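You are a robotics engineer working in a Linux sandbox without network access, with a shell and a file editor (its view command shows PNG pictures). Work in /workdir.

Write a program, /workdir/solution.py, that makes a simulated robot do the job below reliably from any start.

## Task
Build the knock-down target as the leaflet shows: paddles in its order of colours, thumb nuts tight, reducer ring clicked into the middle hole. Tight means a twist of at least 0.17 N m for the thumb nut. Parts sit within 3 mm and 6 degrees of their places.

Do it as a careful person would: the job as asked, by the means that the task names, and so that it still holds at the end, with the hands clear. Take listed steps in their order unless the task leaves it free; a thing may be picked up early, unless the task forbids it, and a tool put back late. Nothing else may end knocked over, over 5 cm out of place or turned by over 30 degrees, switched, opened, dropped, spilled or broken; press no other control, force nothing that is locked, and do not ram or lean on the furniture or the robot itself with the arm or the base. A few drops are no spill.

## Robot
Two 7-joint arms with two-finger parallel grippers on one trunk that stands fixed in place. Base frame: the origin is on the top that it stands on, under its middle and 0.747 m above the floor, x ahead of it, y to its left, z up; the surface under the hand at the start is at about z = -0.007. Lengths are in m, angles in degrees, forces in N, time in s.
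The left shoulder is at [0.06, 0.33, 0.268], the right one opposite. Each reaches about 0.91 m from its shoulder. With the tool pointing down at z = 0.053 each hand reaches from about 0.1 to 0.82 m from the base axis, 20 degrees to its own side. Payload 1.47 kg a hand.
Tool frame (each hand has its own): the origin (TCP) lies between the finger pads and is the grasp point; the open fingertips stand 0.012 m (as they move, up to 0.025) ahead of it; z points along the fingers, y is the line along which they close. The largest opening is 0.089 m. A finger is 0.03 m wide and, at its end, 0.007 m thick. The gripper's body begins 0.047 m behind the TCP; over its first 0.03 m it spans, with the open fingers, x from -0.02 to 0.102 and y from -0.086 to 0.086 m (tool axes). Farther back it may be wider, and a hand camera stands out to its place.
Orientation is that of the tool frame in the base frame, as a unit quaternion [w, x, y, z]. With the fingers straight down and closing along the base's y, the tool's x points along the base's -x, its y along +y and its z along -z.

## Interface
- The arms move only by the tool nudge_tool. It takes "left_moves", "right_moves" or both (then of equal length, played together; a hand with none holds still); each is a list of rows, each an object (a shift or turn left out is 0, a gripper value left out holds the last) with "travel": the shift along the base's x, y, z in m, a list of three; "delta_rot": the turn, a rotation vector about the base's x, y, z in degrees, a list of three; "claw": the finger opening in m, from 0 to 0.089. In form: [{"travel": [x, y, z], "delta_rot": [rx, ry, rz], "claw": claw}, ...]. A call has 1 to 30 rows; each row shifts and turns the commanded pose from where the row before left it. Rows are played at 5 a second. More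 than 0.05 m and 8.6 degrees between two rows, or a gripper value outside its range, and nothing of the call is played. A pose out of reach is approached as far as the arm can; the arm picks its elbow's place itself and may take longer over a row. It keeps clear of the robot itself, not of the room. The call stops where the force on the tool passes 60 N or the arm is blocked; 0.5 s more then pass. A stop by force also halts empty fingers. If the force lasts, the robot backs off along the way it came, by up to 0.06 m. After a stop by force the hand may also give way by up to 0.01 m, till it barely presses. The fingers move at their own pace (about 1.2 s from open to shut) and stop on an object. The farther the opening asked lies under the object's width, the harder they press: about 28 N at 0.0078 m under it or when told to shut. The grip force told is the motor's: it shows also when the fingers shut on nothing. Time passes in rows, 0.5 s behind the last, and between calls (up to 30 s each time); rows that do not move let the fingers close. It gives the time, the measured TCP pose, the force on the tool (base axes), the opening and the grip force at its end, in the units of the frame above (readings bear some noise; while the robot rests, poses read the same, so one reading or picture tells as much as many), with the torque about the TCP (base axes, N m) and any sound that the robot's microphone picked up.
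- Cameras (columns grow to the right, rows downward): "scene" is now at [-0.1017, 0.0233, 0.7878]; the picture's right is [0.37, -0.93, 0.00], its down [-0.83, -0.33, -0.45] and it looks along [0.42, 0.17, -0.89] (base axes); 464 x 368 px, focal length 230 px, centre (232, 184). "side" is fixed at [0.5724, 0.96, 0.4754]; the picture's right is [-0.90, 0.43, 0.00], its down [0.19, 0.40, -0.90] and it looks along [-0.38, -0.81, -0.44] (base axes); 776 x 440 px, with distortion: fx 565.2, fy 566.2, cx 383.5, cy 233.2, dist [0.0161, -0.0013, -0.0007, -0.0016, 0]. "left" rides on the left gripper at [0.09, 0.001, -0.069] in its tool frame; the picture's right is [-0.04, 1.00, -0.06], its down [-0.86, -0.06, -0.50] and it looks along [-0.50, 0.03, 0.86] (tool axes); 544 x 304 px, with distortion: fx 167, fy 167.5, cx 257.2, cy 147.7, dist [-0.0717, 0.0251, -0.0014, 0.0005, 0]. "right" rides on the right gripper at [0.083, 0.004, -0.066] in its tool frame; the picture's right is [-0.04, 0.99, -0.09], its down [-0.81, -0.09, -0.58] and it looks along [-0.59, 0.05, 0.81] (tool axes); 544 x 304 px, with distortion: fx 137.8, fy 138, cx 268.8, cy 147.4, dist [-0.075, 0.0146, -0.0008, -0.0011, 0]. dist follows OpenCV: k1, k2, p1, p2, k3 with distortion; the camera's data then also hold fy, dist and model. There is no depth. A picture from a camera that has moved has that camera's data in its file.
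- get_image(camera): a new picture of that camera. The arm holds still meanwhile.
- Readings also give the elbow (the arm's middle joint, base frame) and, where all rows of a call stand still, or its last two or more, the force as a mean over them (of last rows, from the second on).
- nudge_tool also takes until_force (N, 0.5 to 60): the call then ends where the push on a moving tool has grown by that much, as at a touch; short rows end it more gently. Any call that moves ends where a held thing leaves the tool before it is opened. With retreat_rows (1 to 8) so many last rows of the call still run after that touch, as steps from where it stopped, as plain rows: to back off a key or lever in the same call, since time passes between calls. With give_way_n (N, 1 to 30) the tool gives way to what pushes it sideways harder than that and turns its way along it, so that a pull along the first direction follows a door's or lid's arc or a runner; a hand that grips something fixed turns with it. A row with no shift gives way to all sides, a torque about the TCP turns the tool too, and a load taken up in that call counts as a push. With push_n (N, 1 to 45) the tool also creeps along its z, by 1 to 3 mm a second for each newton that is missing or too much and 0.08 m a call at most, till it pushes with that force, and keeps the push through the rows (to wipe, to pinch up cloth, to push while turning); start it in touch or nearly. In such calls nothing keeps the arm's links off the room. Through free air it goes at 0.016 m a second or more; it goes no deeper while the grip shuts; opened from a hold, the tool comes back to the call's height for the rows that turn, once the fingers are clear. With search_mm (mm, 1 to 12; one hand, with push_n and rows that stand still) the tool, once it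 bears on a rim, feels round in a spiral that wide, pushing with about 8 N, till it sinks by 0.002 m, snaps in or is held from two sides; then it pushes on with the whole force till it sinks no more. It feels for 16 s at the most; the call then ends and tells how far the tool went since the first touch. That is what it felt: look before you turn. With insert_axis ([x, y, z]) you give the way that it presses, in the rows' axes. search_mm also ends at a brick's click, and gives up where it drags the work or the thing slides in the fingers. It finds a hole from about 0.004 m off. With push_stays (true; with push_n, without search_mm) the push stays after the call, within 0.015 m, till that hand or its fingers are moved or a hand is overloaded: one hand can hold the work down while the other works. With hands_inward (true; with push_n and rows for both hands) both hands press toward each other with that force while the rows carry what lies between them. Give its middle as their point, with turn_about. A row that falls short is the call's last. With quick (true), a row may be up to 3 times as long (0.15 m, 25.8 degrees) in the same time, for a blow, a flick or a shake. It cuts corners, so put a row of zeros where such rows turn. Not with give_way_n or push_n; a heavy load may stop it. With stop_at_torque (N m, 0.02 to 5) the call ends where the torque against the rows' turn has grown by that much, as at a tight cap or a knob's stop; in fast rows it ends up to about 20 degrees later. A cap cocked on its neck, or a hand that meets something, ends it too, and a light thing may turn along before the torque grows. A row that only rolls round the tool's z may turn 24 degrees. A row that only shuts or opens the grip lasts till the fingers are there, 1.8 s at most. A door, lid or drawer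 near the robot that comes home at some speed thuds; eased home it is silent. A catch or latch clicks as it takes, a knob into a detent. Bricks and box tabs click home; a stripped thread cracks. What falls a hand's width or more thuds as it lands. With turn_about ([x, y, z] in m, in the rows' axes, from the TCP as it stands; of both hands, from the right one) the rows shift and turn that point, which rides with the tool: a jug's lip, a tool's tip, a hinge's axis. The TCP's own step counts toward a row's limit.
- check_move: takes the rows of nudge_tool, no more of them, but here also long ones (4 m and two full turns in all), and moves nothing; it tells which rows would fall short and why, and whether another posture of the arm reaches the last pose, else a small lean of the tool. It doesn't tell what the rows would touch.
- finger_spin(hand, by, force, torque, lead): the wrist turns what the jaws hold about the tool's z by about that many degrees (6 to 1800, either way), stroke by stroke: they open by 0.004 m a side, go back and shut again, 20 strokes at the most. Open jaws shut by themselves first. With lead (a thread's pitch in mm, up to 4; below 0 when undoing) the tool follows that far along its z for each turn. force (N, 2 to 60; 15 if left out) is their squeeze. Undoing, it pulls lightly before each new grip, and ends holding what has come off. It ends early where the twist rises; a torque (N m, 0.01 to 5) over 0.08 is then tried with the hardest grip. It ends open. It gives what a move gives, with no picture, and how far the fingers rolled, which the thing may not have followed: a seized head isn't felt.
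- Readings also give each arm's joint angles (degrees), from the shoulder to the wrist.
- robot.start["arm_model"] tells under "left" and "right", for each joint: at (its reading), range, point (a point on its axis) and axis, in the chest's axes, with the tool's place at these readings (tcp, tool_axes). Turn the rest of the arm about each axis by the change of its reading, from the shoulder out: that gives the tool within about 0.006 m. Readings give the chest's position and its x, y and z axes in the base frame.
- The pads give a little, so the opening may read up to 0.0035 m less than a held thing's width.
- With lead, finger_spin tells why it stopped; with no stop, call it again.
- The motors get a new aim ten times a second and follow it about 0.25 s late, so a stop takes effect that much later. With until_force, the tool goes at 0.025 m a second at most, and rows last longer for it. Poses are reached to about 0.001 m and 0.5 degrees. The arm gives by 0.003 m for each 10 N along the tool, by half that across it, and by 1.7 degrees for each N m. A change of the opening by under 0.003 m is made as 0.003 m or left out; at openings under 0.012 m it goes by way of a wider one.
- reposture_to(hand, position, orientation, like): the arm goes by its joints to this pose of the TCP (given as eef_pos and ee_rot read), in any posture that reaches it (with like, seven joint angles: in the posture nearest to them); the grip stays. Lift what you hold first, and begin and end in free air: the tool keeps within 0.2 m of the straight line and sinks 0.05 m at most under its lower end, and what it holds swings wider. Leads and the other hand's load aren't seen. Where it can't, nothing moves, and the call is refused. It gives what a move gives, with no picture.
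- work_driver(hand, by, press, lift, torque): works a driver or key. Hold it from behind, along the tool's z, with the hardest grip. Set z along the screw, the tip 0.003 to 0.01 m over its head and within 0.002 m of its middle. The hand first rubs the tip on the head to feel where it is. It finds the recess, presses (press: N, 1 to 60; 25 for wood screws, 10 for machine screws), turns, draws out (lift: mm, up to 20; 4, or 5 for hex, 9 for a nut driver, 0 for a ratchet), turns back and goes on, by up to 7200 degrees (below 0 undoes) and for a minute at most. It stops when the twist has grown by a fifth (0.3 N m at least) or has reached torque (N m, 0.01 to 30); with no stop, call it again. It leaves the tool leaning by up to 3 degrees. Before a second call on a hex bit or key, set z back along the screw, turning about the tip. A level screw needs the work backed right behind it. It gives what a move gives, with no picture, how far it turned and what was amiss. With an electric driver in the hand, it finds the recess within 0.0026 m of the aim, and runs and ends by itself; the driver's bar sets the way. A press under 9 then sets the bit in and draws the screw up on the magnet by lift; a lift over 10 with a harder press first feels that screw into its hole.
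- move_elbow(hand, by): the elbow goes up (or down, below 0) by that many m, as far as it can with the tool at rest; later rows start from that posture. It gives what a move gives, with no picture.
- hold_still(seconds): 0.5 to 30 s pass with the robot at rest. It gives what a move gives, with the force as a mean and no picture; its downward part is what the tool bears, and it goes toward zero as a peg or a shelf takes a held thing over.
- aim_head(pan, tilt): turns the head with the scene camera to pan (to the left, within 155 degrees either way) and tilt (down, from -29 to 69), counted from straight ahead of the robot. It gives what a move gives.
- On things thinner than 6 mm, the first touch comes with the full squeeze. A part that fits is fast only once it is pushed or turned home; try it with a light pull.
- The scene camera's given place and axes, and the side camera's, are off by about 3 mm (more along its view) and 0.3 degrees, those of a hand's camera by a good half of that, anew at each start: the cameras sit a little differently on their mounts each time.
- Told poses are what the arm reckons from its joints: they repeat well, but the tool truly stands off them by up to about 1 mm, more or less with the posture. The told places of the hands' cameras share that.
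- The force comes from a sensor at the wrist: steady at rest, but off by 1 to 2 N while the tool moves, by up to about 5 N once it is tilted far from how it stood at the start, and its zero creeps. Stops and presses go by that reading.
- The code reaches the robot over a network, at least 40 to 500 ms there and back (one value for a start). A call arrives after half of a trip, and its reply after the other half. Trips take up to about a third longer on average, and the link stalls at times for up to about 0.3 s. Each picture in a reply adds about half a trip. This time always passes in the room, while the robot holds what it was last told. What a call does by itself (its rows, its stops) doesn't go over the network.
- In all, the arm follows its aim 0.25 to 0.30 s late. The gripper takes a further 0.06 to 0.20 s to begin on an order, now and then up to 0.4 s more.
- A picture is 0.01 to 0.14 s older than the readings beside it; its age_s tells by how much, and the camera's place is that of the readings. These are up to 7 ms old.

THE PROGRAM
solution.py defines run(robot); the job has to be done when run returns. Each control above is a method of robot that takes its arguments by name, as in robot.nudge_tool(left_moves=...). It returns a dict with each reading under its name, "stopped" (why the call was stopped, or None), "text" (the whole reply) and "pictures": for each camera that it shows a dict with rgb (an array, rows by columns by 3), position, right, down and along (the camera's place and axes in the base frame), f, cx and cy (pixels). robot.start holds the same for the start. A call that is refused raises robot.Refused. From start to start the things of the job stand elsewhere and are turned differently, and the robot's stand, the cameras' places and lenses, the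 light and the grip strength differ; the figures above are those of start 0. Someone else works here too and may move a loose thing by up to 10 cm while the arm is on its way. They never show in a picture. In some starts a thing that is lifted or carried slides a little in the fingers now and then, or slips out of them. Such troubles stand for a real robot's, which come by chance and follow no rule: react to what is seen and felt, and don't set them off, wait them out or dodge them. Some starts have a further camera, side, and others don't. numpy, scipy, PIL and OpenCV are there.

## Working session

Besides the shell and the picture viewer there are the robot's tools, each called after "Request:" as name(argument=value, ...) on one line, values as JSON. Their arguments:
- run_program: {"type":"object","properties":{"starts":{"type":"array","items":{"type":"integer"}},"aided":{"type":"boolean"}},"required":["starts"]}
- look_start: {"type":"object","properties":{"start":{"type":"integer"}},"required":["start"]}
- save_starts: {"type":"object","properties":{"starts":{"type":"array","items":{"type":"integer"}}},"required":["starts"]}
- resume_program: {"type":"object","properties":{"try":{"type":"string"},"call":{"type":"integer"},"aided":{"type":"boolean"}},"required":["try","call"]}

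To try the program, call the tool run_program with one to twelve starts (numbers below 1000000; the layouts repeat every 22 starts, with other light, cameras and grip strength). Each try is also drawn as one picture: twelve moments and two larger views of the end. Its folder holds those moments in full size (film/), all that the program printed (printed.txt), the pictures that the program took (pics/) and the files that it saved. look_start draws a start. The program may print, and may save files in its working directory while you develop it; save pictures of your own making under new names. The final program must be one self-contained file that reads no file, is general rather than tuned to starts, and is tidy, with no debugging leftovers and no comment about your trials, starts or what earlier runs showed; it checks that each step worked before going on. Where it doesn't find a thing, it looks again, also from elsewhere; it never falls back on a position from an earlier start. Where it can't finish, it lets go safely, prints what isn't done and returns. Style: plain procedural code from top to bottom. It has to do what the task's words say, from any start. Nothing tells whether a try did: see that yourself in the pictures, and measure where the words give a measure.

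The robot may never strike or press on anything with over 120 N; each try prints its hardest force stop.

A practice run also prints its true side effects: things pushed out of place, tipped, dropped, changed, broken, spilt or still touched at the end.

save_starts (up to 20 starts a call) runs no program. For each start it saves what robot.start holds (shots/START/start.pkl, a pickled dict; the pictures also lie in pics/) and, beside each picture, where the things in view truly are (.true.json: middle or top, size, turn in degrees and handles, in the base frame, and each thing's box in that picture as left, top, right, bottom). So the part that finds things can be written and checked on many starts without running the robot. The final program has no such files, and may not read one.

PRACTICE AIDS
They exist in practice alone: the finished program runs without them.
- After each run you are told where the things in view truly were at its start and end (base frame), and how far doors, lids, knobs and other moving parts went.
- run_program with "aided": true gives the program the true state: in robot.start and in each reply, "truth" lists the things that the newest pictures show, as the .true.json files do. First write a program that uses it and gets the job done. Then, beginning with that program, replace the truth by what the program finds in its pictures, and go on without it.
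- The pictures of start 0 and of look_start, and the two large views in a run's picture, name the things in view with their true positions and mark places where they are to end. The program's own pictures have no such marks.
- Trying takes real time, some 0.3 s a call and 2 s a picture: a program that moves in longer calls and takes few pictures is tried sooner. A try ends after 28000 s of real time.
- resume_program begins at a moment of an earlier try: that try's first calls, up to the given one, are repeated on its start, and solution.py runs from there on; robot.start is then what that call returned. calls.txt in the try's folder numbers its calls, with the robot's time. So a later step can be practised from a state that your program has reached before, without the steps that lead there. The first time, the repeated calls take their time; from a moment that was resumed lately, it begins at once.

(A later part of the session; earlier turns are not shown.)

Request:
run_program(starts=[132,133,134,135,136,137,138,139,140,141,142])

```text
start 132: the program ran to its end; ended at 1675 s after 1148 calls; force stops 0; side effects: none; picture: runs/041_start132/film.png
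truly, at the start (base frame, m): target back middle [0.304, 0.203, 0.021], turned -91.0 degrees; buffer strip middle [0.464, 0.172, -0.001], turned -95.0 degrees; yellow paddle middle [0.35, -0.071, -0.002], turned -92.0 degrees; orange paddle middle [0.228, -0.131, -0.002], turned 106.0 degrees; red paddle middle [0.237, -0.05, -0.002], turned 106.0 degrees; orange paddle middle [0.122, 0.063, -0.002], turned -54.0 degrees; yellow paddle middle [0.344, 0.004, -0.002], turned -104.0 degrees; keeper bar middle [0.481, -0.101, -0.002], turned -76.0 degrees; spacer middle [0.181, 0.293, 0.01], turned -158.0 degrees; spacer middle [0.183, 0.239, 0.01], turned 149.0 degrees; spacer middle [0.181, 0.101, 0.01], turned 175.0 degrees; spacer middle [0.113, 0.124, 0.01], turned -178.0 degrees; face plate middle [0.313, 0.426, 0.003], turned 3.0 degrees; thumb nut middle [0.4, 0.291, 0.001], turned 153.0 degrees; thumb nut middle [0.404, 0.213, 0.001], turned -141.0 degrees; thumb nut middle [0.403, 0.116, 0.001], turned 154.0 degrees
truly, at the end (base frame, m): target back middle [0.304, 0.202, 0.021], turned -91.0 degrees; buffer strip middle [0.331, 0.203, 0.006], turned -91.0 degrees; yellow paddle middle [0.302, 0.125, 0.017], turned -91.0 degrees; orange paddle middle [0.303, 0.164, 0.017], turned -91.0 degrees; red paddle middle [0.304, 0.202, 0.017], turned -91.0 degrees; orange paddle middle [0.305, 0.241, 0.017], turned -91.0 degrees; yellow paddle middle [0.305, 0.28, 0.017], turned -91.0 degrees; keeper bar middle [0.265, 0.203, 0.028], turned -91.0 degrees; spacer middle [0.254, 0.308, 0.018], turned -162.0 degrees; spacer middle [0.353, 0.097, 0.018], turned 107.0 degrees; spacer middle [0.357, 0.307, 0.018], turned -168.0 degrees; spacer middle [0.251, 0.099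, 0.018], turned 171.0 degrees; face plate middle [0.305, 0.202, 0.046], turned -91.0 degrees; thumb nut middle [0.357, 0.306, 0.045], turned 50.0 degrees; thumb nut middle [0.255, 0.308, 0.045], turned 134.0 degrees; thumb nut middle [0.353, 0.097, 0.045], turned 81.0 degrees
Trying again: the strip slipped out of the fingers.
Trying again: the fingers did not get hold of the paddle.
The target is built.

start 133: the program ran to its end; ended at 1762 s after 1190 calls; force stops 0; side effects: none; picture: runs/041_start133/film.png
truly, at the start (base frame, m): target back middle [0.297, 0.209, 0.025], turned -87.0 degrees; buffer strip middle [0.476, 0.213, 0.001], turned -91.0 degrees; yellow paddle middle [0.135, 0.045, 0.0], turned -75.0 degrees; orange paddle middle [0.261, -0.042, 0.0], turned 80.0 degrees; red paddle middle [0.273, -0.111, 0.0], turned -69.0 degrees; orange paddle middle [0.368, 0.016, 0.0], turned 95.0 degrees; yellow paddle middle [0.383, -0.072, 0.0], turned -96.0 degrees; keeper bar middle [0.487, -0.039, 0.0], turned -81.0 degrees; spacer middle [0.183, 0.266, 0.013], turned -142.0 degrees; spacer middle [0.199, 0.169, 0.013], turned 179.0 degrees; spacer middle [0.135, 0.191, 0.013], turned 158.0 degrees; spacer middle [0.225, 0.034, 0.013], turned 178.0 degrees; face plate middle [0.27, 0.428, 0.006], turned -2.0 degrees; thumb nut middle [0.432, 0.295, 0.003], turned 174.0 degrees; thumb nut middle [0.409, 0.227, 0.003], turned -174.0 degrees; thumb nut middle [0.41, 0.136, 0.003], turned -160.0 degrees
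truly, at the end (base frame, m): target back middle [0.297, 0.209, 0.025], turned -88.0 degrees; buffer strip middle [0.327, 0.21, 0.009], turned -87.0 degrees; yellow paddle middle [0.293, 0.294, 0.021], turned -87.0 degrees; orange paddle middle [0.299, 0.168, 0.021], turned -88.0 degrees; red paddle middle [0.296, 0.208, 0.021], turned -89.0 degrees; orange paddle middle [0.295, 0.25, 0.021], turned -89.0 degrees; yellow paddle middle [0.301, 0.125, 0.021], turned -88.0 degrees; keeper bar middle [0.255, 0.208, 0.032], turned -88.0 degrees; spacer middle [0.236, 0.32, 0.022], turned 178.0 degrees; spacer middle [0.247, 0.093, 0.022], turned 168.0 degrees; spacer middle [0.358, 0.098, 0.022], turned 113.0 degrees; spacer middle [0.348, 0.325, 0.022], turned -146.0 degrees; face plate middle [0.298, 0.208, 0.052], turned -88.0 degrees; thumb nut middle [0.348, 0.325, 0.051], turned 78.0 degrees; thumb nut middle [0.236, 0.32, 0.051], turned 104.0 degrees; thumb nut middle [0.246, 0.093, 0.051], turned 111.0 degrees
Trying again: the fingers did not get hold of the paddle.
Trying again: the ring is no longer where it was seen.
The target is built.

start 134: the program ran to its end; ended at 1782 s after 1068 calls; force stops 0; side effects: none; picture: runs/041_start134/film.png
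truly, at the start (base frame, m): target back middle [0.328, 0.169, 0.025], turned -87.0 degrees; buffer strip middle [0.487, 0.183, 0.001], turned -86.0 degrees; yellow paddle middle [0.28, -0.162, 0.0], turned 101.0 degrees; orange paddle middle [0.276, -0.055, 0.0], turned 88.0 degrees; red paddle middle [0.405, -0.003, 0.0], turned -96.0 degrees; orange paddle middle [0.182, 0.01, 0.0], turned -111.0 degrees; yellow paddle middle [0.424, -0.067, 0.0], turned -75.0 degrees; keeper bar middle [0.508, -0.046, 0.0], turned -80.0 degrees; spacer middle [0.166, 0.161, 0.014], turned -161.0 degrees; spacer middle [0.176, 0.253, 0.014], turned -139.0 degrees; spacer middle [0.233, 0.111, 0.014], turned 154.0 degrees; spacer middle [0.17, 0.071, 0.014], turned 169.0 degrees; face plate middle [0.264, 0.413, 0.006], turned 14.0 degrees; thumb nut middle [0.434, 0.243, 0.003], turned -161.0 degrees; thumb nut middle [0.434, 0.187, 0.003], turned -158.0 degrees; thumb nut middle [0.447, 0.143, 0.003], turned -163.0 degrees
truly, at the end (base frame, m): target back middle [0.328, 0.168, 0.025], turned -86.0 degrees; buffer strip middle [0.357, 0.171, 0.009], turned -85.0 degrees; yellow paddle middle [0.333, 0.084, 0.021], turned -85.0 degrees; orange paddle middle [0.331, 0.126, 0.021], turned -86.0 degrees; red paddle middle [0.327, 0.168, 0.021], turned -86.0 degrees; orange paddle middle [0.324, 0.21, 0.021], turned -86.0 degrees; yellow paddle middle [0.321, 0.253, 0.021], turned -86.0 degrees; keeper bar middle [0.286, 0.165, 0.033], turned -86.0 degrees; spacer middle [0.392, 0.057, 0.022], turned 173.0 degrees; spacer middle [0.263, 0.278, 0.022], turned -176.0 degrees; spacer middle [0.375, 0.287, 0.022], turned 136.0 degrees; spacer middle [0.28, 0.049, 0.022],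 turned 161.0 degrees; face plate middle [0.327, 0.168, 0.053], turned -86.0 degrees; thumb nut middle [0.375, 0.287, 0.052], turned 52.0 degrees; thumb nut middle [0.263, 0.278, 0.052], turned -54.0 degrees; thumb nut middle [0.392, 0.058, 0.052], turned 46.0 degrees
The target is built.

start 135: the program ran to its end; ended at 2039 s after 1057 calls; force stops 0; side effects: none; picture: runs/041_start135/film.png
truly, at the start (base frame, m): target back middle [0.257, 0.123, 0.02], turned -98.0 degrees; buffer strip middle [0.421, 0.077, -0.003], turned -97.0 degrees; yellow paddle middle [0.121, -0.142, -0.004], turned -83.0 degrees; orange paddle middle [0.317, -0.085, -0.004], turned -102.0 degrees; red paddle middle [0.246, -0.134, -0.004], turned -89.0 degrees; orange paddle middle [0.121, -0.054, -0.004], turned -130.0 degrees; yellow paddle middle [0.186, -0.199, -0.004], turned -108.0 degrees; keeper bar middle [0.385, -0.207, -0.003], turned -89.0 degrees; spacer middle [0.109, 0.201, 0.009], turned 159.0 degrees; spacer middle [0.089, 0.09, 0.009], turned -171.0 degrees; spacer middle [0.196, -0.021, 0.009], turned 176.0 degrees; spacer middle [0.062, 0.128, 0.009], turned 167.0 degrees; face plate middle [0.315, 0.338, 0.002], turned -4.0 degrees; thumb nut middle [0.358, 0.154, -0.001], turned -166.0 degrees; thumb nut middle [0.377, 0.114, -0.001], turned 155.0 degrees; thumb nut middle [0.342, 0.027, -0.001], turned 162.0 degrees
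truly, at the end (base frame, m): target back middle [0.258, 0.123, 0.02], turned -98.0 degrees; buffer strip middle [0.285, 0.119, 0.005], turned -98.0 degrees; yellow paddle middle [0.269, 0.201, 0.016], turned -98.0 degrees; orange paddle middle [0.263, 0.162, 0.016], turned -98.0 degrees; red paddle middle [0.258, 0.123, 0.016], turned -98.0 degrees; orange paddle middle [0.252, 0.084, 0.016], turned -98.0 degrees; yellow paddle middle [0.246, 0.046, 0.016], turned -98.0 degrees; keeper bar middle [0.219, 0.129, 0.027], turned -98.0 degrees; spacer middle [0.222, 0.236, 0.017], turned 104.0 degrees; spacer middle [0.19, 0.026, 0.017], turned 162.0 degrees; spacer middle [0.325, 0.22, 0.017], turned -175.0 degrees; spacer middle [0.294, 0.011, 0.017], turned 130.0 degrees; face plate middle [0.258, 0.123, 0.045], turned -98.0 degrees; thumb nut middle [0.325, 0.221, 0.044], turned 48.0 degrees; thumb nut middle [0.221, 0.236, 0.044], turned -15.0 degrees; thumb nut middle [0.294, 0.011, 0.044], turned 115.0 degrees
The target is built.

start 136: the program ran to its end; ended at 1681 s after 1083 calls; force stops 0; side effects: none; picture: runs/041_start136/film.png
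truly, at the start (base frame, m): target back middle [0.359, 0.156, 0.026], turned -93.0 degrees; buffer strip middle [0.511, 0.155, 0.004], turned -98.0 degrees; yellow paddle middle [0.183, -0.144, 0.003], turned 73.0 degrees; orange paddle middle [0.357, -0.119, 0.003], turned -99.0 degrees; red paddle middle [0.235, -0.082, 0.003], turned 71.0 degrees; orange paddle middle [0.175, -0.012, 0.003], turned -112.0 degrees; yellow paddle middle [0.409, -0.037, 0.003], turned -109.0 degrees; keeper bar middle [0.504, -0.099, 0.003], turned -92.0 degrees; spacer middle [0.208, 0.214, 0.015], turned 153.0 degrees; spacer middle [0.213, 0.088, 0.015], turned 161.0 degrees; spacer middle [0.244, 0.215, 0.015], turned 166.0 degrees; spacer middle [0.236, 0.038, 0.015], turned -145.0 degrees; face plate middle [0.312, 0.39, 0.009], turned -10.0 degrees; thumb nut middle [0.409, -0.163, 0.006], turned 173.0 degrees; thumb nut middle [0.469, 0.192, 0.006], turned -175.0 degrees; thumb nut middle [0.456, 0.111, 0.006], turned 175.0 degrees
truly, at the end (base frame, m): target back middle [0.358, 0.157, 0.026], turned -93.0 degrees; buffer strip middle [0.386, 0.157, 0.011], turned -93.0 degrees; yellow paddle middle [0.354, 0.078, 0.022], turned -93.0 degrees; orange paddle middle [0.356, 0.117, 0.022], turned -93.0 degrees; red paddle middle [0.358, 0.157, 0.022], turned -93.0 degrees; orange paddle middle [0.36, 0.197, 0.022], turned -93.0 degrees; yellow paddle middle [0.362, 0.236, 0.022], turned -93.0 degrees; keeper bar middle [0.319, 0.159, 0.033], turned -93.0 degrees; spacer middle [0.405, 0.048, 0.023], turned -180.0 degrees; spacer middle [0.416, 0.261, 0.023], turned 172.0 degrees; spacer middle [0.301, 0.053, 0.023], turned -167.0 degrees; spacer middle [0.311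, 0.266, 0.023], turned -103.0 degrees; face plate middle [0.359, 0.158, 0.052], turned -93.0 degrees; thumb nut middle [0.405, 0.048, 0.051], turned 175.0 degrees; thumb nut middle [0.416, 0.261, 0.051], turned -105.0 degrees; thumb nut middle [0.311, 0.266, 0.051], turned -132.0 degrees
The target is built.

start 137: the program ran to its end; ended at 2043 s after 1245 calls; force stops 0; side effects: none; picture: runs/041_start137/film.png
truly, at the start (base frame, m): target back middle [0.296, 0.241, 0.024], turned -76.0 degrees; buffer strip middle [0.478, 0.175, 0.001], turned -78.0 degrees; yellow paddle middle [0.245, -0.061, 0.0], turned -83.0 degrees; orange paddle middle [0.257, -0.16, 0.0], turned 144.0 degrees; red paddle middle [0.136, 0.083, 0.0], turned -47.0 degrees; orange paddle middle [0.396, 0.065, 0.0], turned 114.0 degrees; yellow paddle middle [0.28, 0.044, 0.0], turned -94.0 degrees; keeper bar middle [0.533, -0.044, 0.001], turned -72.0 degrees; spacer middle [0.146, 0.165, 0.013], turned -156.0 degrees; spacer middle [0.174, 0.291, 0.013], turned -152.0 degrees; spacer middle [0.145, 0.253, 0.013], turned -171.0 degrees; spacer middle [0.167, 0.142, 0.013], turned -135.0 degrees; face plate middle [0.323, 0.451, 0.006], turned 9.0 degrees; thumb nut middle [0.406, 0.324, 0.003], turned 170.0 degrees; thumb nut middle [0.414, -0.094, 0.003], turned 175.0 degrees; thumb nut middle [0.41, 0.207, 0.003], turned -157.0 degrees
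truly, at the end (base frame, m): target back middle [0.295, 0.24, 0.024], turned -76.0 degrees; buffer strip middle [0.322, 0.247, 0.009], turned -76.0 degrees; yellow paddle middle [0.313, 0.165, 0.02], turned -76.0 degrees; orange paddle middle [0.304, 0.203, 0.02], turned -76.0 degrees; red paddle middle [0.294, 0.24, 0.02], turned -76.0 degrees; orange paddle middle [0.285, 0.278, 0.02], turned -76.0 degrees; yellow paddle middle [0.276, 0.316, 0.02], turned -76.0 degrees; keeper bar middle [0.257, 0.231, 0.031], turned -76.0 degrees; spacer middle [0.37, 0.149, 0.021], turned -173.0 degrees; spacer middle [0.32, 0.354, 0.021], turned 72.0 degrees; spacer middle [0.22, 0.331, 0.021], turned -170.0 degrees; spacer middle [0.27, 0.126, 0.021], turned -178.0 degrees; face plate middle [0.295, 0.24, 0.049], turned -76.0 degrees; thumb nut middle [0.32, 0.355, 0.048], turned 134.0 degrees; thumb nut middle [0.37, 0.15, 0.048], turned 150.0 degrees; thumb nut middle [0.22, 0.33, 0.048], turned 63.0 degrees
Trying again: the fingers did not get hold of the paddle.
The target is built.

start 138: the program ran to its end; ended at 1749 s after 1201 calls; force stops 0; side effects: none; picture: runs/041_start138/film.png
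truly, at the start (base frame, m): target back middle [0.329, 0.189, 0.024], turned -92.0 degrees; buffer strip middle [0.485, 0.144, 0.003], turned -97.0 degrees; yellow paddle middle [0.207, -0.106, 0.002], turned 90.0 degrees; orange paddle middle [0.348, 0.03, 0.002], turned -110.0 degrees; red paddle middle [0.145, 0.003, 0.002], turned 95.0 degrees; orange paddle middle [0.35, -0.078, 0.002], turned -83.0 degrees; yellow paddle middle [0.289, -0.029, 0.002], turned -66.0 degrees; keeper bar middle [0.45, -0.136, 0.003], turned -109.0 degrees; spacer middle [0.206, 0.339, 0.014], turned 174.0 degrees; spacer middle [0.179, 0.222, 0.014], turned 157.0 degrees; spacer middle [0.154, 0.189, 0.014], turned -165.0 degrees; spacer middle [0.226, 0.101, 0.014], turned 174.0 degrees; face plate middle [0.35, 0.434, 0.008], turned -5.0 degrees; thumb nut middle [0.443, 0.263, 0.005], turned 166.0 degrees; thumb nut middle [0.418, 0.218, 0.005], turned 144.0 degrees; thumb nut middle [0.429, 0.126, 0.005], turned 160.0 degrees
truly, at the end (base frame, m): target back middle [0.329, 0.189, 0.024], turned -92.0 degrees; buffer strip middle [0.355, 0.189, 0.011], turned -92.0 degrees; yellow paddle middle [0.326, 0.116, 0.021], turned -92.0 degrees; orange paddle middle [0.33, 0.226, 0.021], turned -92.0 degrees; red paddle middle [0.328, 0.189, 0.021], turned -92.0 degrees; orange paddle middle [0.328, 0.153, 0.021], turned -92.0 degrees; yellow paddle middle [0.331, 0.263, 0.021], turned -92.0 degrees; keeper bar middle [0.292, 0.191, 0.031], turned -92.0 degrees; spacer middle [0.375, 0.088, 0.022], turned -73.0 degrees; spacer middle [0.283, 0.291, 0.021], turned 131.0 degrees; spacer middle [0.277, 0.092, 0.021], turned 168.0 degrees; spacer middle [0.381, 0.287, 0.022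], turned 168.0 degrees; face plate middle [0.329, 0.189, 0.048], turned -92.0 degrees; thumb nut middle [0.381, 0.288, 0.047], turned 111.0 degrees; thumb nut middle [0.283, 0.291, 0.047], turned 79.0 degrees; thumb nut middle [0.374, 0.088, 0.047], turned 112.0 degrees
Trying again: the fingers did not get hold of the paddle.
Trying again: the fingers did not get hold of the spacer.
The target is built.

start 139: the program ran to its end; ended at 1908 s after 1236 calls; force stops 0; side effects: none; picture: runs/041_start139/film.png
truly, at the start (base frame, m): target back middle [0.312, 0.23, 0.021], turned -82.0 degrees; buffer strip middle [0.475, 0.229, 0.0], turned -82.0 degrees; yellow paddle middle [0.286, -0.058, -0.001], turned -69.0 degrees; orange paddle middle [0.28, -0.117, -0.001], turned -81.0 degrees; red paddle middle [0.32, 0.083, -0.001], turned -79.0 degrees; orange paddle middle [0.296, 0.014, -0.001], turned -66.0 degrees; yellow paddle middle [0.41, -0.023, -0.001], turned -75.0 degrees; keeper bar middle [0.495, -0.031, 0.0], turned -90.0 degrees; spacer middle [0.189, 0.296, 0.011], turned 171.0 degrees; spacer middle [0.157, 0.179, 0.011], turned -180.0 degrees; spacer middle [0.164, 0.248, 0.011], turned -155.0 degrees; spacer middle [0.222, 0.076, 0.011], turned -168.0 degrees; face plate middle [0.262, 0.469, 0.005], turned 8.0 degrees; thumb nut middle [0.413, 0.339, 0.002], turned -150.0 degrees; thumb nut middle [0.426, 0.296, 0.002], turned 176.0 degrees; thumb nut middle [0.434, 0.19, 0.002], turned -160.0 degrees
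truly, at the end (base frame, m): target back middle [0.315, 0.221, 0.021], turned -82.0 degrees; buffer strip middle [0.34, 0.224, 0.007], turned -82.0 degrees; yellow paddle middle [0.325, 0.148, 0.018], turned -81.0 degrees; orange paddle middle [0.32, 0.184, 0.018], turned -82.0 degrees; red paddle middle [0.314, 0.222, 0.018], turned -81.0 degrees; orange paddle middle [0.309, 0.259, 0.018], turned -81.0 degrees; yellow paddle middle [0.304, 0.294, 0.018], turned -83.0 degrees; keeper bar middle [0.278, 0.216, 0.028], turned -82.0 degrees; spacer middle [0.251, 0.314, 0.018], turned 136.0 degrees; spacer middle [0.28, 0.115, 0.018], turned 177.0 degrees; spacer middle [0.378, 0.129, 0.018], turned 20.0 degrees; spacer middle [0.349, 0.328, 0.018], turned -148.0 degrees; face plate middle [0.314, 0.221, 0.045], turned -82.0 degrees; thumb nut middle [0.349, 0.327, 0.044], turned 11.0 degrees; thumb nut middle [0.378, 0.129, 0.044], turned -38.0 degrees; thumb nut middle [0.252, 0.313, 0.044], turned 27.0 degrees
Trying again: the fingers did not get hold of the paddle.
Trying again: the ring slipped out of the fingers.
The target is built.

start 140: the program ran to its end; ended at 1786 s after 1182 calls; force stops 0; side effects: none; picture: runs/041_start140/film.png
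truly, at the start (base frame, m): target back middle [0.338, 0.165, 0.03], turned -93.0 degrees; buffer strip middle [0.501, 0.171, 0.006], turned -87.0 degrees; yellow paddle middle [0.169, -0.092, 0.005], turned -113.0 degrees; orange paddle middle [0.322, -0.158, 0.005], turned -74.0 degrees; red paddle middle [0.404, -0.014, 0.005], turned -81.0 degrees; orange paddle middle [0.423, -0.085, 0.005], turned 86.0 degrees; yellow paddle middle [0.297, -0.055, 0.005], turned 108.0 degrees; keeper bar middle [0.51, -0.083, 0.005], turned -88.0 degrees; spacer middle [0.232, 0.242, 0.018], turned 173.0 degrees; spacer middle [0.2, 0.156, 0.018], turned 179.0 degrees; spacer middle [0.225, 0.067, 0.018], turned 165.0 degrees; spacer middle [0.223, 0.011, 0.018], turned 156.0 degrees; face plate middle [0.342, 0.399, 0.011], turned 16.0 degrees; thumb nut middle [0.446, 0.219, 0.008], turned 170.0 degrees; thumb nut middle [0.435, 0.175, 0.008], turned 180.0 degrees; thumb nut middle [0.455, 0.105, 0.008], turned 168.0 degrees
truly, at the end (base frame, m): target back middle [0.338, 0.165, 0.03], turned -93.0 degrees; buffer strip middle [0.368, 0.164, 0.014], turned -93.0 degrees; yellow paddle middle [0.334, 0.082, 0.026], turned -93.0 degrees; orange paddle middle [0.336, 0.124, 0.026], turned -93.0 degrees; red paddle middle [0.338, 0.166, 0.026], turned -93.0 degrees; orange paddle middle [0.341, 0.207, 0.026], turned -93.0 degrees; yellow paddle middle [0.343, 0.249, 0.026], turned -93.0 degrees; keeper bar middle [0.297, 0.168, 0.037], turned -93.0 degrees; spacer middle [0.29, 0.281, 0.027], turned 125.0 degrees; spacer middle [0.388, 0.05, 0.027], turned 161.0 degrees; spacer middle [0.4, 0.274, 0.027], turned -168.0 degrees; spacer middle [0.277, 0.056, 0.027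], turned 157.0 degrees; face plate middle [0.339, 0.166, 0.057], turned -93.0 degrees; thumb nut middle [0.399, 0.275, 0.056], turned -175.0 degrees; thumb nut middle [0.289, 0.281, 0.056], turned 148.0 degrees; thumb nut middle [0.277, 0.056, 0.056], turned 175.0 degrees
The target is built.

start 141: the program ran to its end; ended at 1671 s after 1101 calls; force stops 0; side effects: none; picture: runs/041_start141/film.png
truly, at the start (base frame, m): target back middle [0.298, 0.17, 0.026], turned -96.0 degrees; buffer strip middle [0.464, 0.166, 0.003], turned -96.0 degrees; yellow paddle middle [0.354, -0.028, 0.002], turned -91.0 degrees; orange paddle middle [0.167, -0.14, 0.002], turned -79.0 degrees; red paddle middle [0.203, -0.071, 0.002], turned -108.0 degrees; orange paddle middle [0.342, -0.08, 0.002], turned -95.0 degrees; yellow paddle middle [0.225, 0.017, 0.002], turned -91.0 degrees; keeper bar middle [0.429, -0.108, 0.002], turned -94.0 degrees; spacer middle [0.138, 0.237, 0.015], turned -172.0 degrees; spacer middle [0.142, 0.174, 0.015], turned -167.0 degrees; spacer middle [0.194, 0.105, 0.015], turned -169.0 degrees; spacer middle [0.158, 0.128, 0.015], turned 155.0 degrees; face plate middle [0.309, 0.431, 0.008], turned -7.0 degrees; thumb nut middle [0.339, -0.127, 0.005], turned 163.0 degrees; thumb nut middle [0.427, 0.194, 0.005], turned 160.0 degrees; thumb nut middle [0.406, 0.119, 0.005], turned -177.0 degrees
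truly, at the end (base frame, m): target back middle [0.298, 0.17, 0.026], turned -96.0 degrees; buffer strip middle [0.327, 0.168, 0.011], turned -96.0 degrees; yellow paddle middle [0.306, 0.25, 0.022], turned -96.0 degrees; orange paddle middle [0.294, 0.129, 0.022], turned -96.0 degrees; red paddle middle [0.298, 0.17, 0.022], turned -96.0 degrees; orange paddle middle [0.302, 0.21, 0.022], turned -96.0 degrees; yellow paddle middle [0.29, 0.088, 0.022], turned -96.0 degrees; keeper bar middle [0.258, 0.174, 0.033], turned -96.0 degrees; spacer middle [0.362, 0.274, 0.023], turned 150.0 degrees; spacer middle [0.256, 0.284, 0.023], turned 133.0 degrees; spacer middle [0.234, 0.066, 0.023], turned -176.0 degrees; spacer middle [0.341, 0.055, 0.023], turned 135.0 degrees; face plate middle [0.299, 0.17, 0.053], turned -96.0 degrees; thumb nut middle [0.341, 0.055, 0.052], turned -173.0 degrees; thumb nut middle [0.363, 0.273, 0.052], turned 173.0 degrees; thumb nut middle [0.256, 0.284, 0.052], turned -149.0 degrees
The target is built.

start 142: the program ran to its end; ended at 1602 s after 1071 calls; force stops 0; side effects: none; picture: runs/041_start142/film.png
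truly, at the start (base frame, m): target back middle [0.384, 0.089, 0.022], turned -102.0 degrees; buffer strip middle [0.528, 0.047, -0.001], turned -103.0 degrees; yellow paddle middle [0.218, -0.111, -0.002], turned -93.0 degrees; orange paddle middle [0.391, -0.124, -0.002], turned -87.0 degrees; red paddle middle [0.149, 0.042, -0.002], turned 86.0 degrees; orange paddle middle [0.132, -0.174, -0.002], turned 87.0 degrees; yellow paddle middle [0.338, -0.179, -0.002], turned -97.0 degrees; keeper bar middle [0.496, -0.191, -0.001], turned -100.0 degrees; spacer middle [0.256, 0.241, 0.011], turned 156.0 degrees; spacer middle [0.289, 0.212, 0.011], turned -154.0 degrees; spacer middle [0.258, 0.017, 0.011], turned 144.0 degrees; spacer middle [0.165, 0.151, 0.011], turned 133.0 degrees; face plate middle [0.434, 0.348, 0.004], turned -17.0 degrees; thumb nut middle [0.52, 0.181, 0.001], turned 176.0 degrees; thumb nut middle [0.485, 0.12, 0.001], turned 148.0 degrees; thumb nut middle [0.472, 0.013, 0.001], turned 153.0 degrees
truly, at the end (base frame, m): target back middle [0.384, 0.089, 0.022], turned -102.0 degrees; buffer strip middle [0.411, 0.084, 0.007], turned -102.0 degrees; yellow paddle middle [0.4, 0.168, 0.018], turned -102.0 degrees; orange paddle middle [0.392, 0.129, 0.018], turned -102.0 degrees; red paddle middle [0.384, 0.09, 0.018], turned -102.0 degrees; orange paddle middle [0.375, 0.05, 0.018], turned -102.0 degrees; yellow paddle middle [0.368, 0.011, 0.018], turned -102.0 degrees; keeper bar middle [0.345, 0.097, 0.029], turned -102.0 degrees; spacer middle [0.414, -0.027, 0.019], turned 130.0 degrees; spacer middle [0.457, 0.184, 0.019], turned -162.0 degrees; spacer middle [0.355, 0.205, 0.019], turned 177.0 degrees; spacer middle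 [0.311, -0.006, 0.019], turned 112.0 degrees; face plate middle [0.384, 0.089, 0.048], turned -102.0 degrees; thumb nut middle [0.458, 0.184, 0.047], turned 85.0 degrees; thumb nut middle [0.354, 0.205, 0.047], turned 10.0 degrees; thumb nut middle [0.31, -0.005, 0.047], turned 81.0 degrees
Trying again: the nut is not felt where it is seen.
The target is built.
```

```bash
cd /workdir; md5sum solution.py final_v1.py runs/041_start132/solution.py
cat > t37.py <<'E'
import glob,json,cv2,numpy as np
B={132:(.304,.202,.046,-91),133:(.297,.209,.052,-88),134:(.328,.168,.053,-86),135:(.258,.123,.045,-98),136:(.358,.157,.052,-93),137:(.295,.24,.049,-76),138:(.329,.189,.048,-92),139:(.315,.221,.045,-82),140:(.338,.165,.057,-93),141:(.298,.17,.053,-96),142:(.384,.089,.048,-102)}
ims=[]
for s in B:
    F=sorted(glob.glob('runs/041_start%d/pics/*.png'%s),key=lambda f:int(f.split('/')[-1].split('_')[0]))
    im=(255*(cv2.imread(F[-2])/255)**.8).astype(np.uint8)[:250,110:430]
    ims.append(cv2.putText(cv2.resize(im,(480,375),interpolation=cv2.INTER_CUBIC),str(s),(5,28),0,.9,(0,0,255),2))
ims.append(0*ims[0])
cv2.imwrite('v/final11.png',np.vstack([np.hstack(ims[i:i+4]) for i in (0,4,8)]))
E
python3 t37.py; ls runs/041_start139 runs/041_start139/film; cat runs/041_*/printed.txt | sort | uniq -c
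```

```text
8104319f26caf3a1527a334c795dfcaf  solution.py
8104319f26caf3a1527a334c795dfcaf  final_v1.py
8104319f26caf3a1527a334c795dfcaf  runs/041_start132/solution.py
runs/041_start139:
calls.txt
film
film.png
pics
printed.txt
solution.py

runs/041_start139/film:
00_0s.png
01_45s.png
02_93s.png
03_179s.png
04_281s.png
05_445s.png
06_643s.png
07_794s.png
08_978s.png
09_1271s.png
10_1565s.png
11_1908s.png
     11 The target is built.
      5 Trying again: the fingers did not get hold of the paddle.
      1 Trying again: the fingers did not get hold of the spacer.
      1 Trying again: the nut is not felt where it is seen.
      1 Trying again: the ring is no longer where it was seen.
      1 Trying again: the ring slipped out of the fingers.
      1 Trying again: the strip slipped out of the fingers.
```

View /workdir/v/final11.png

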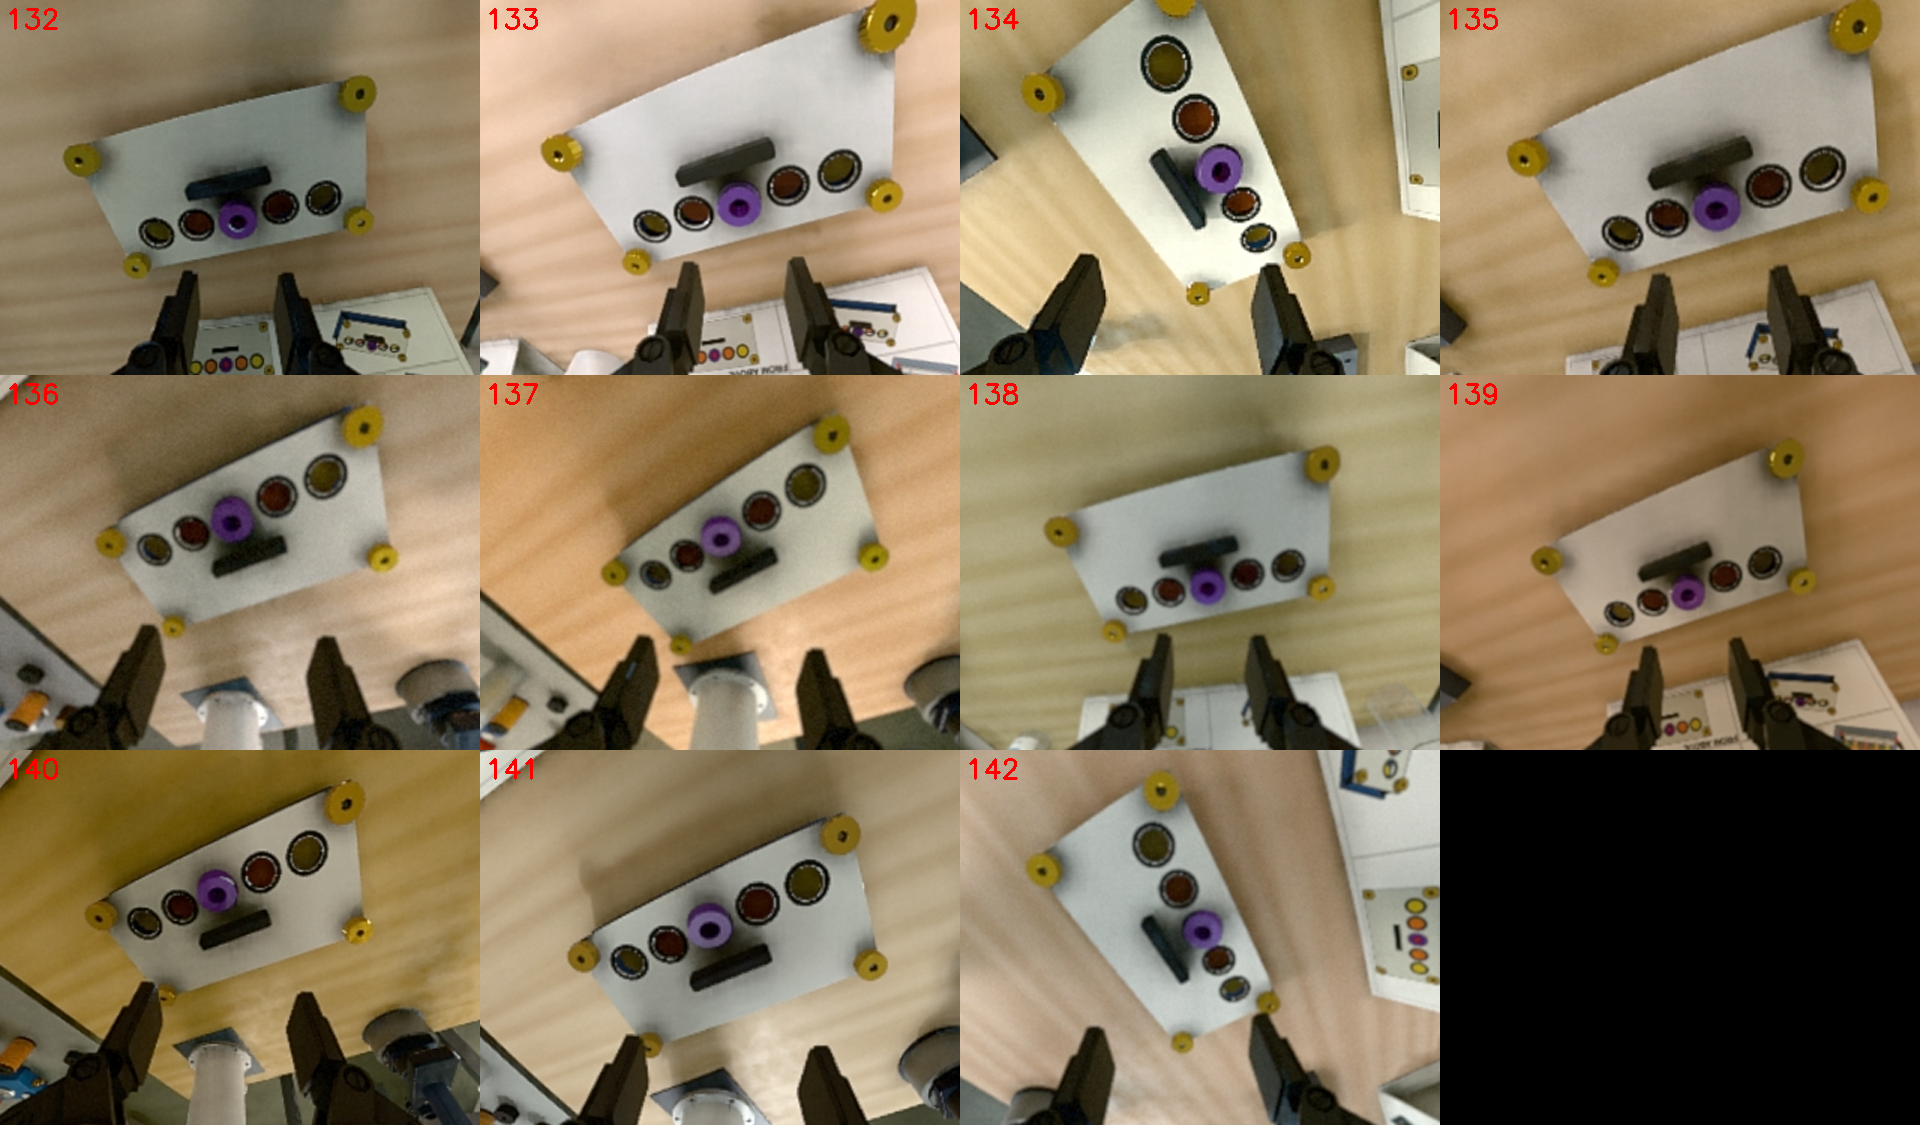

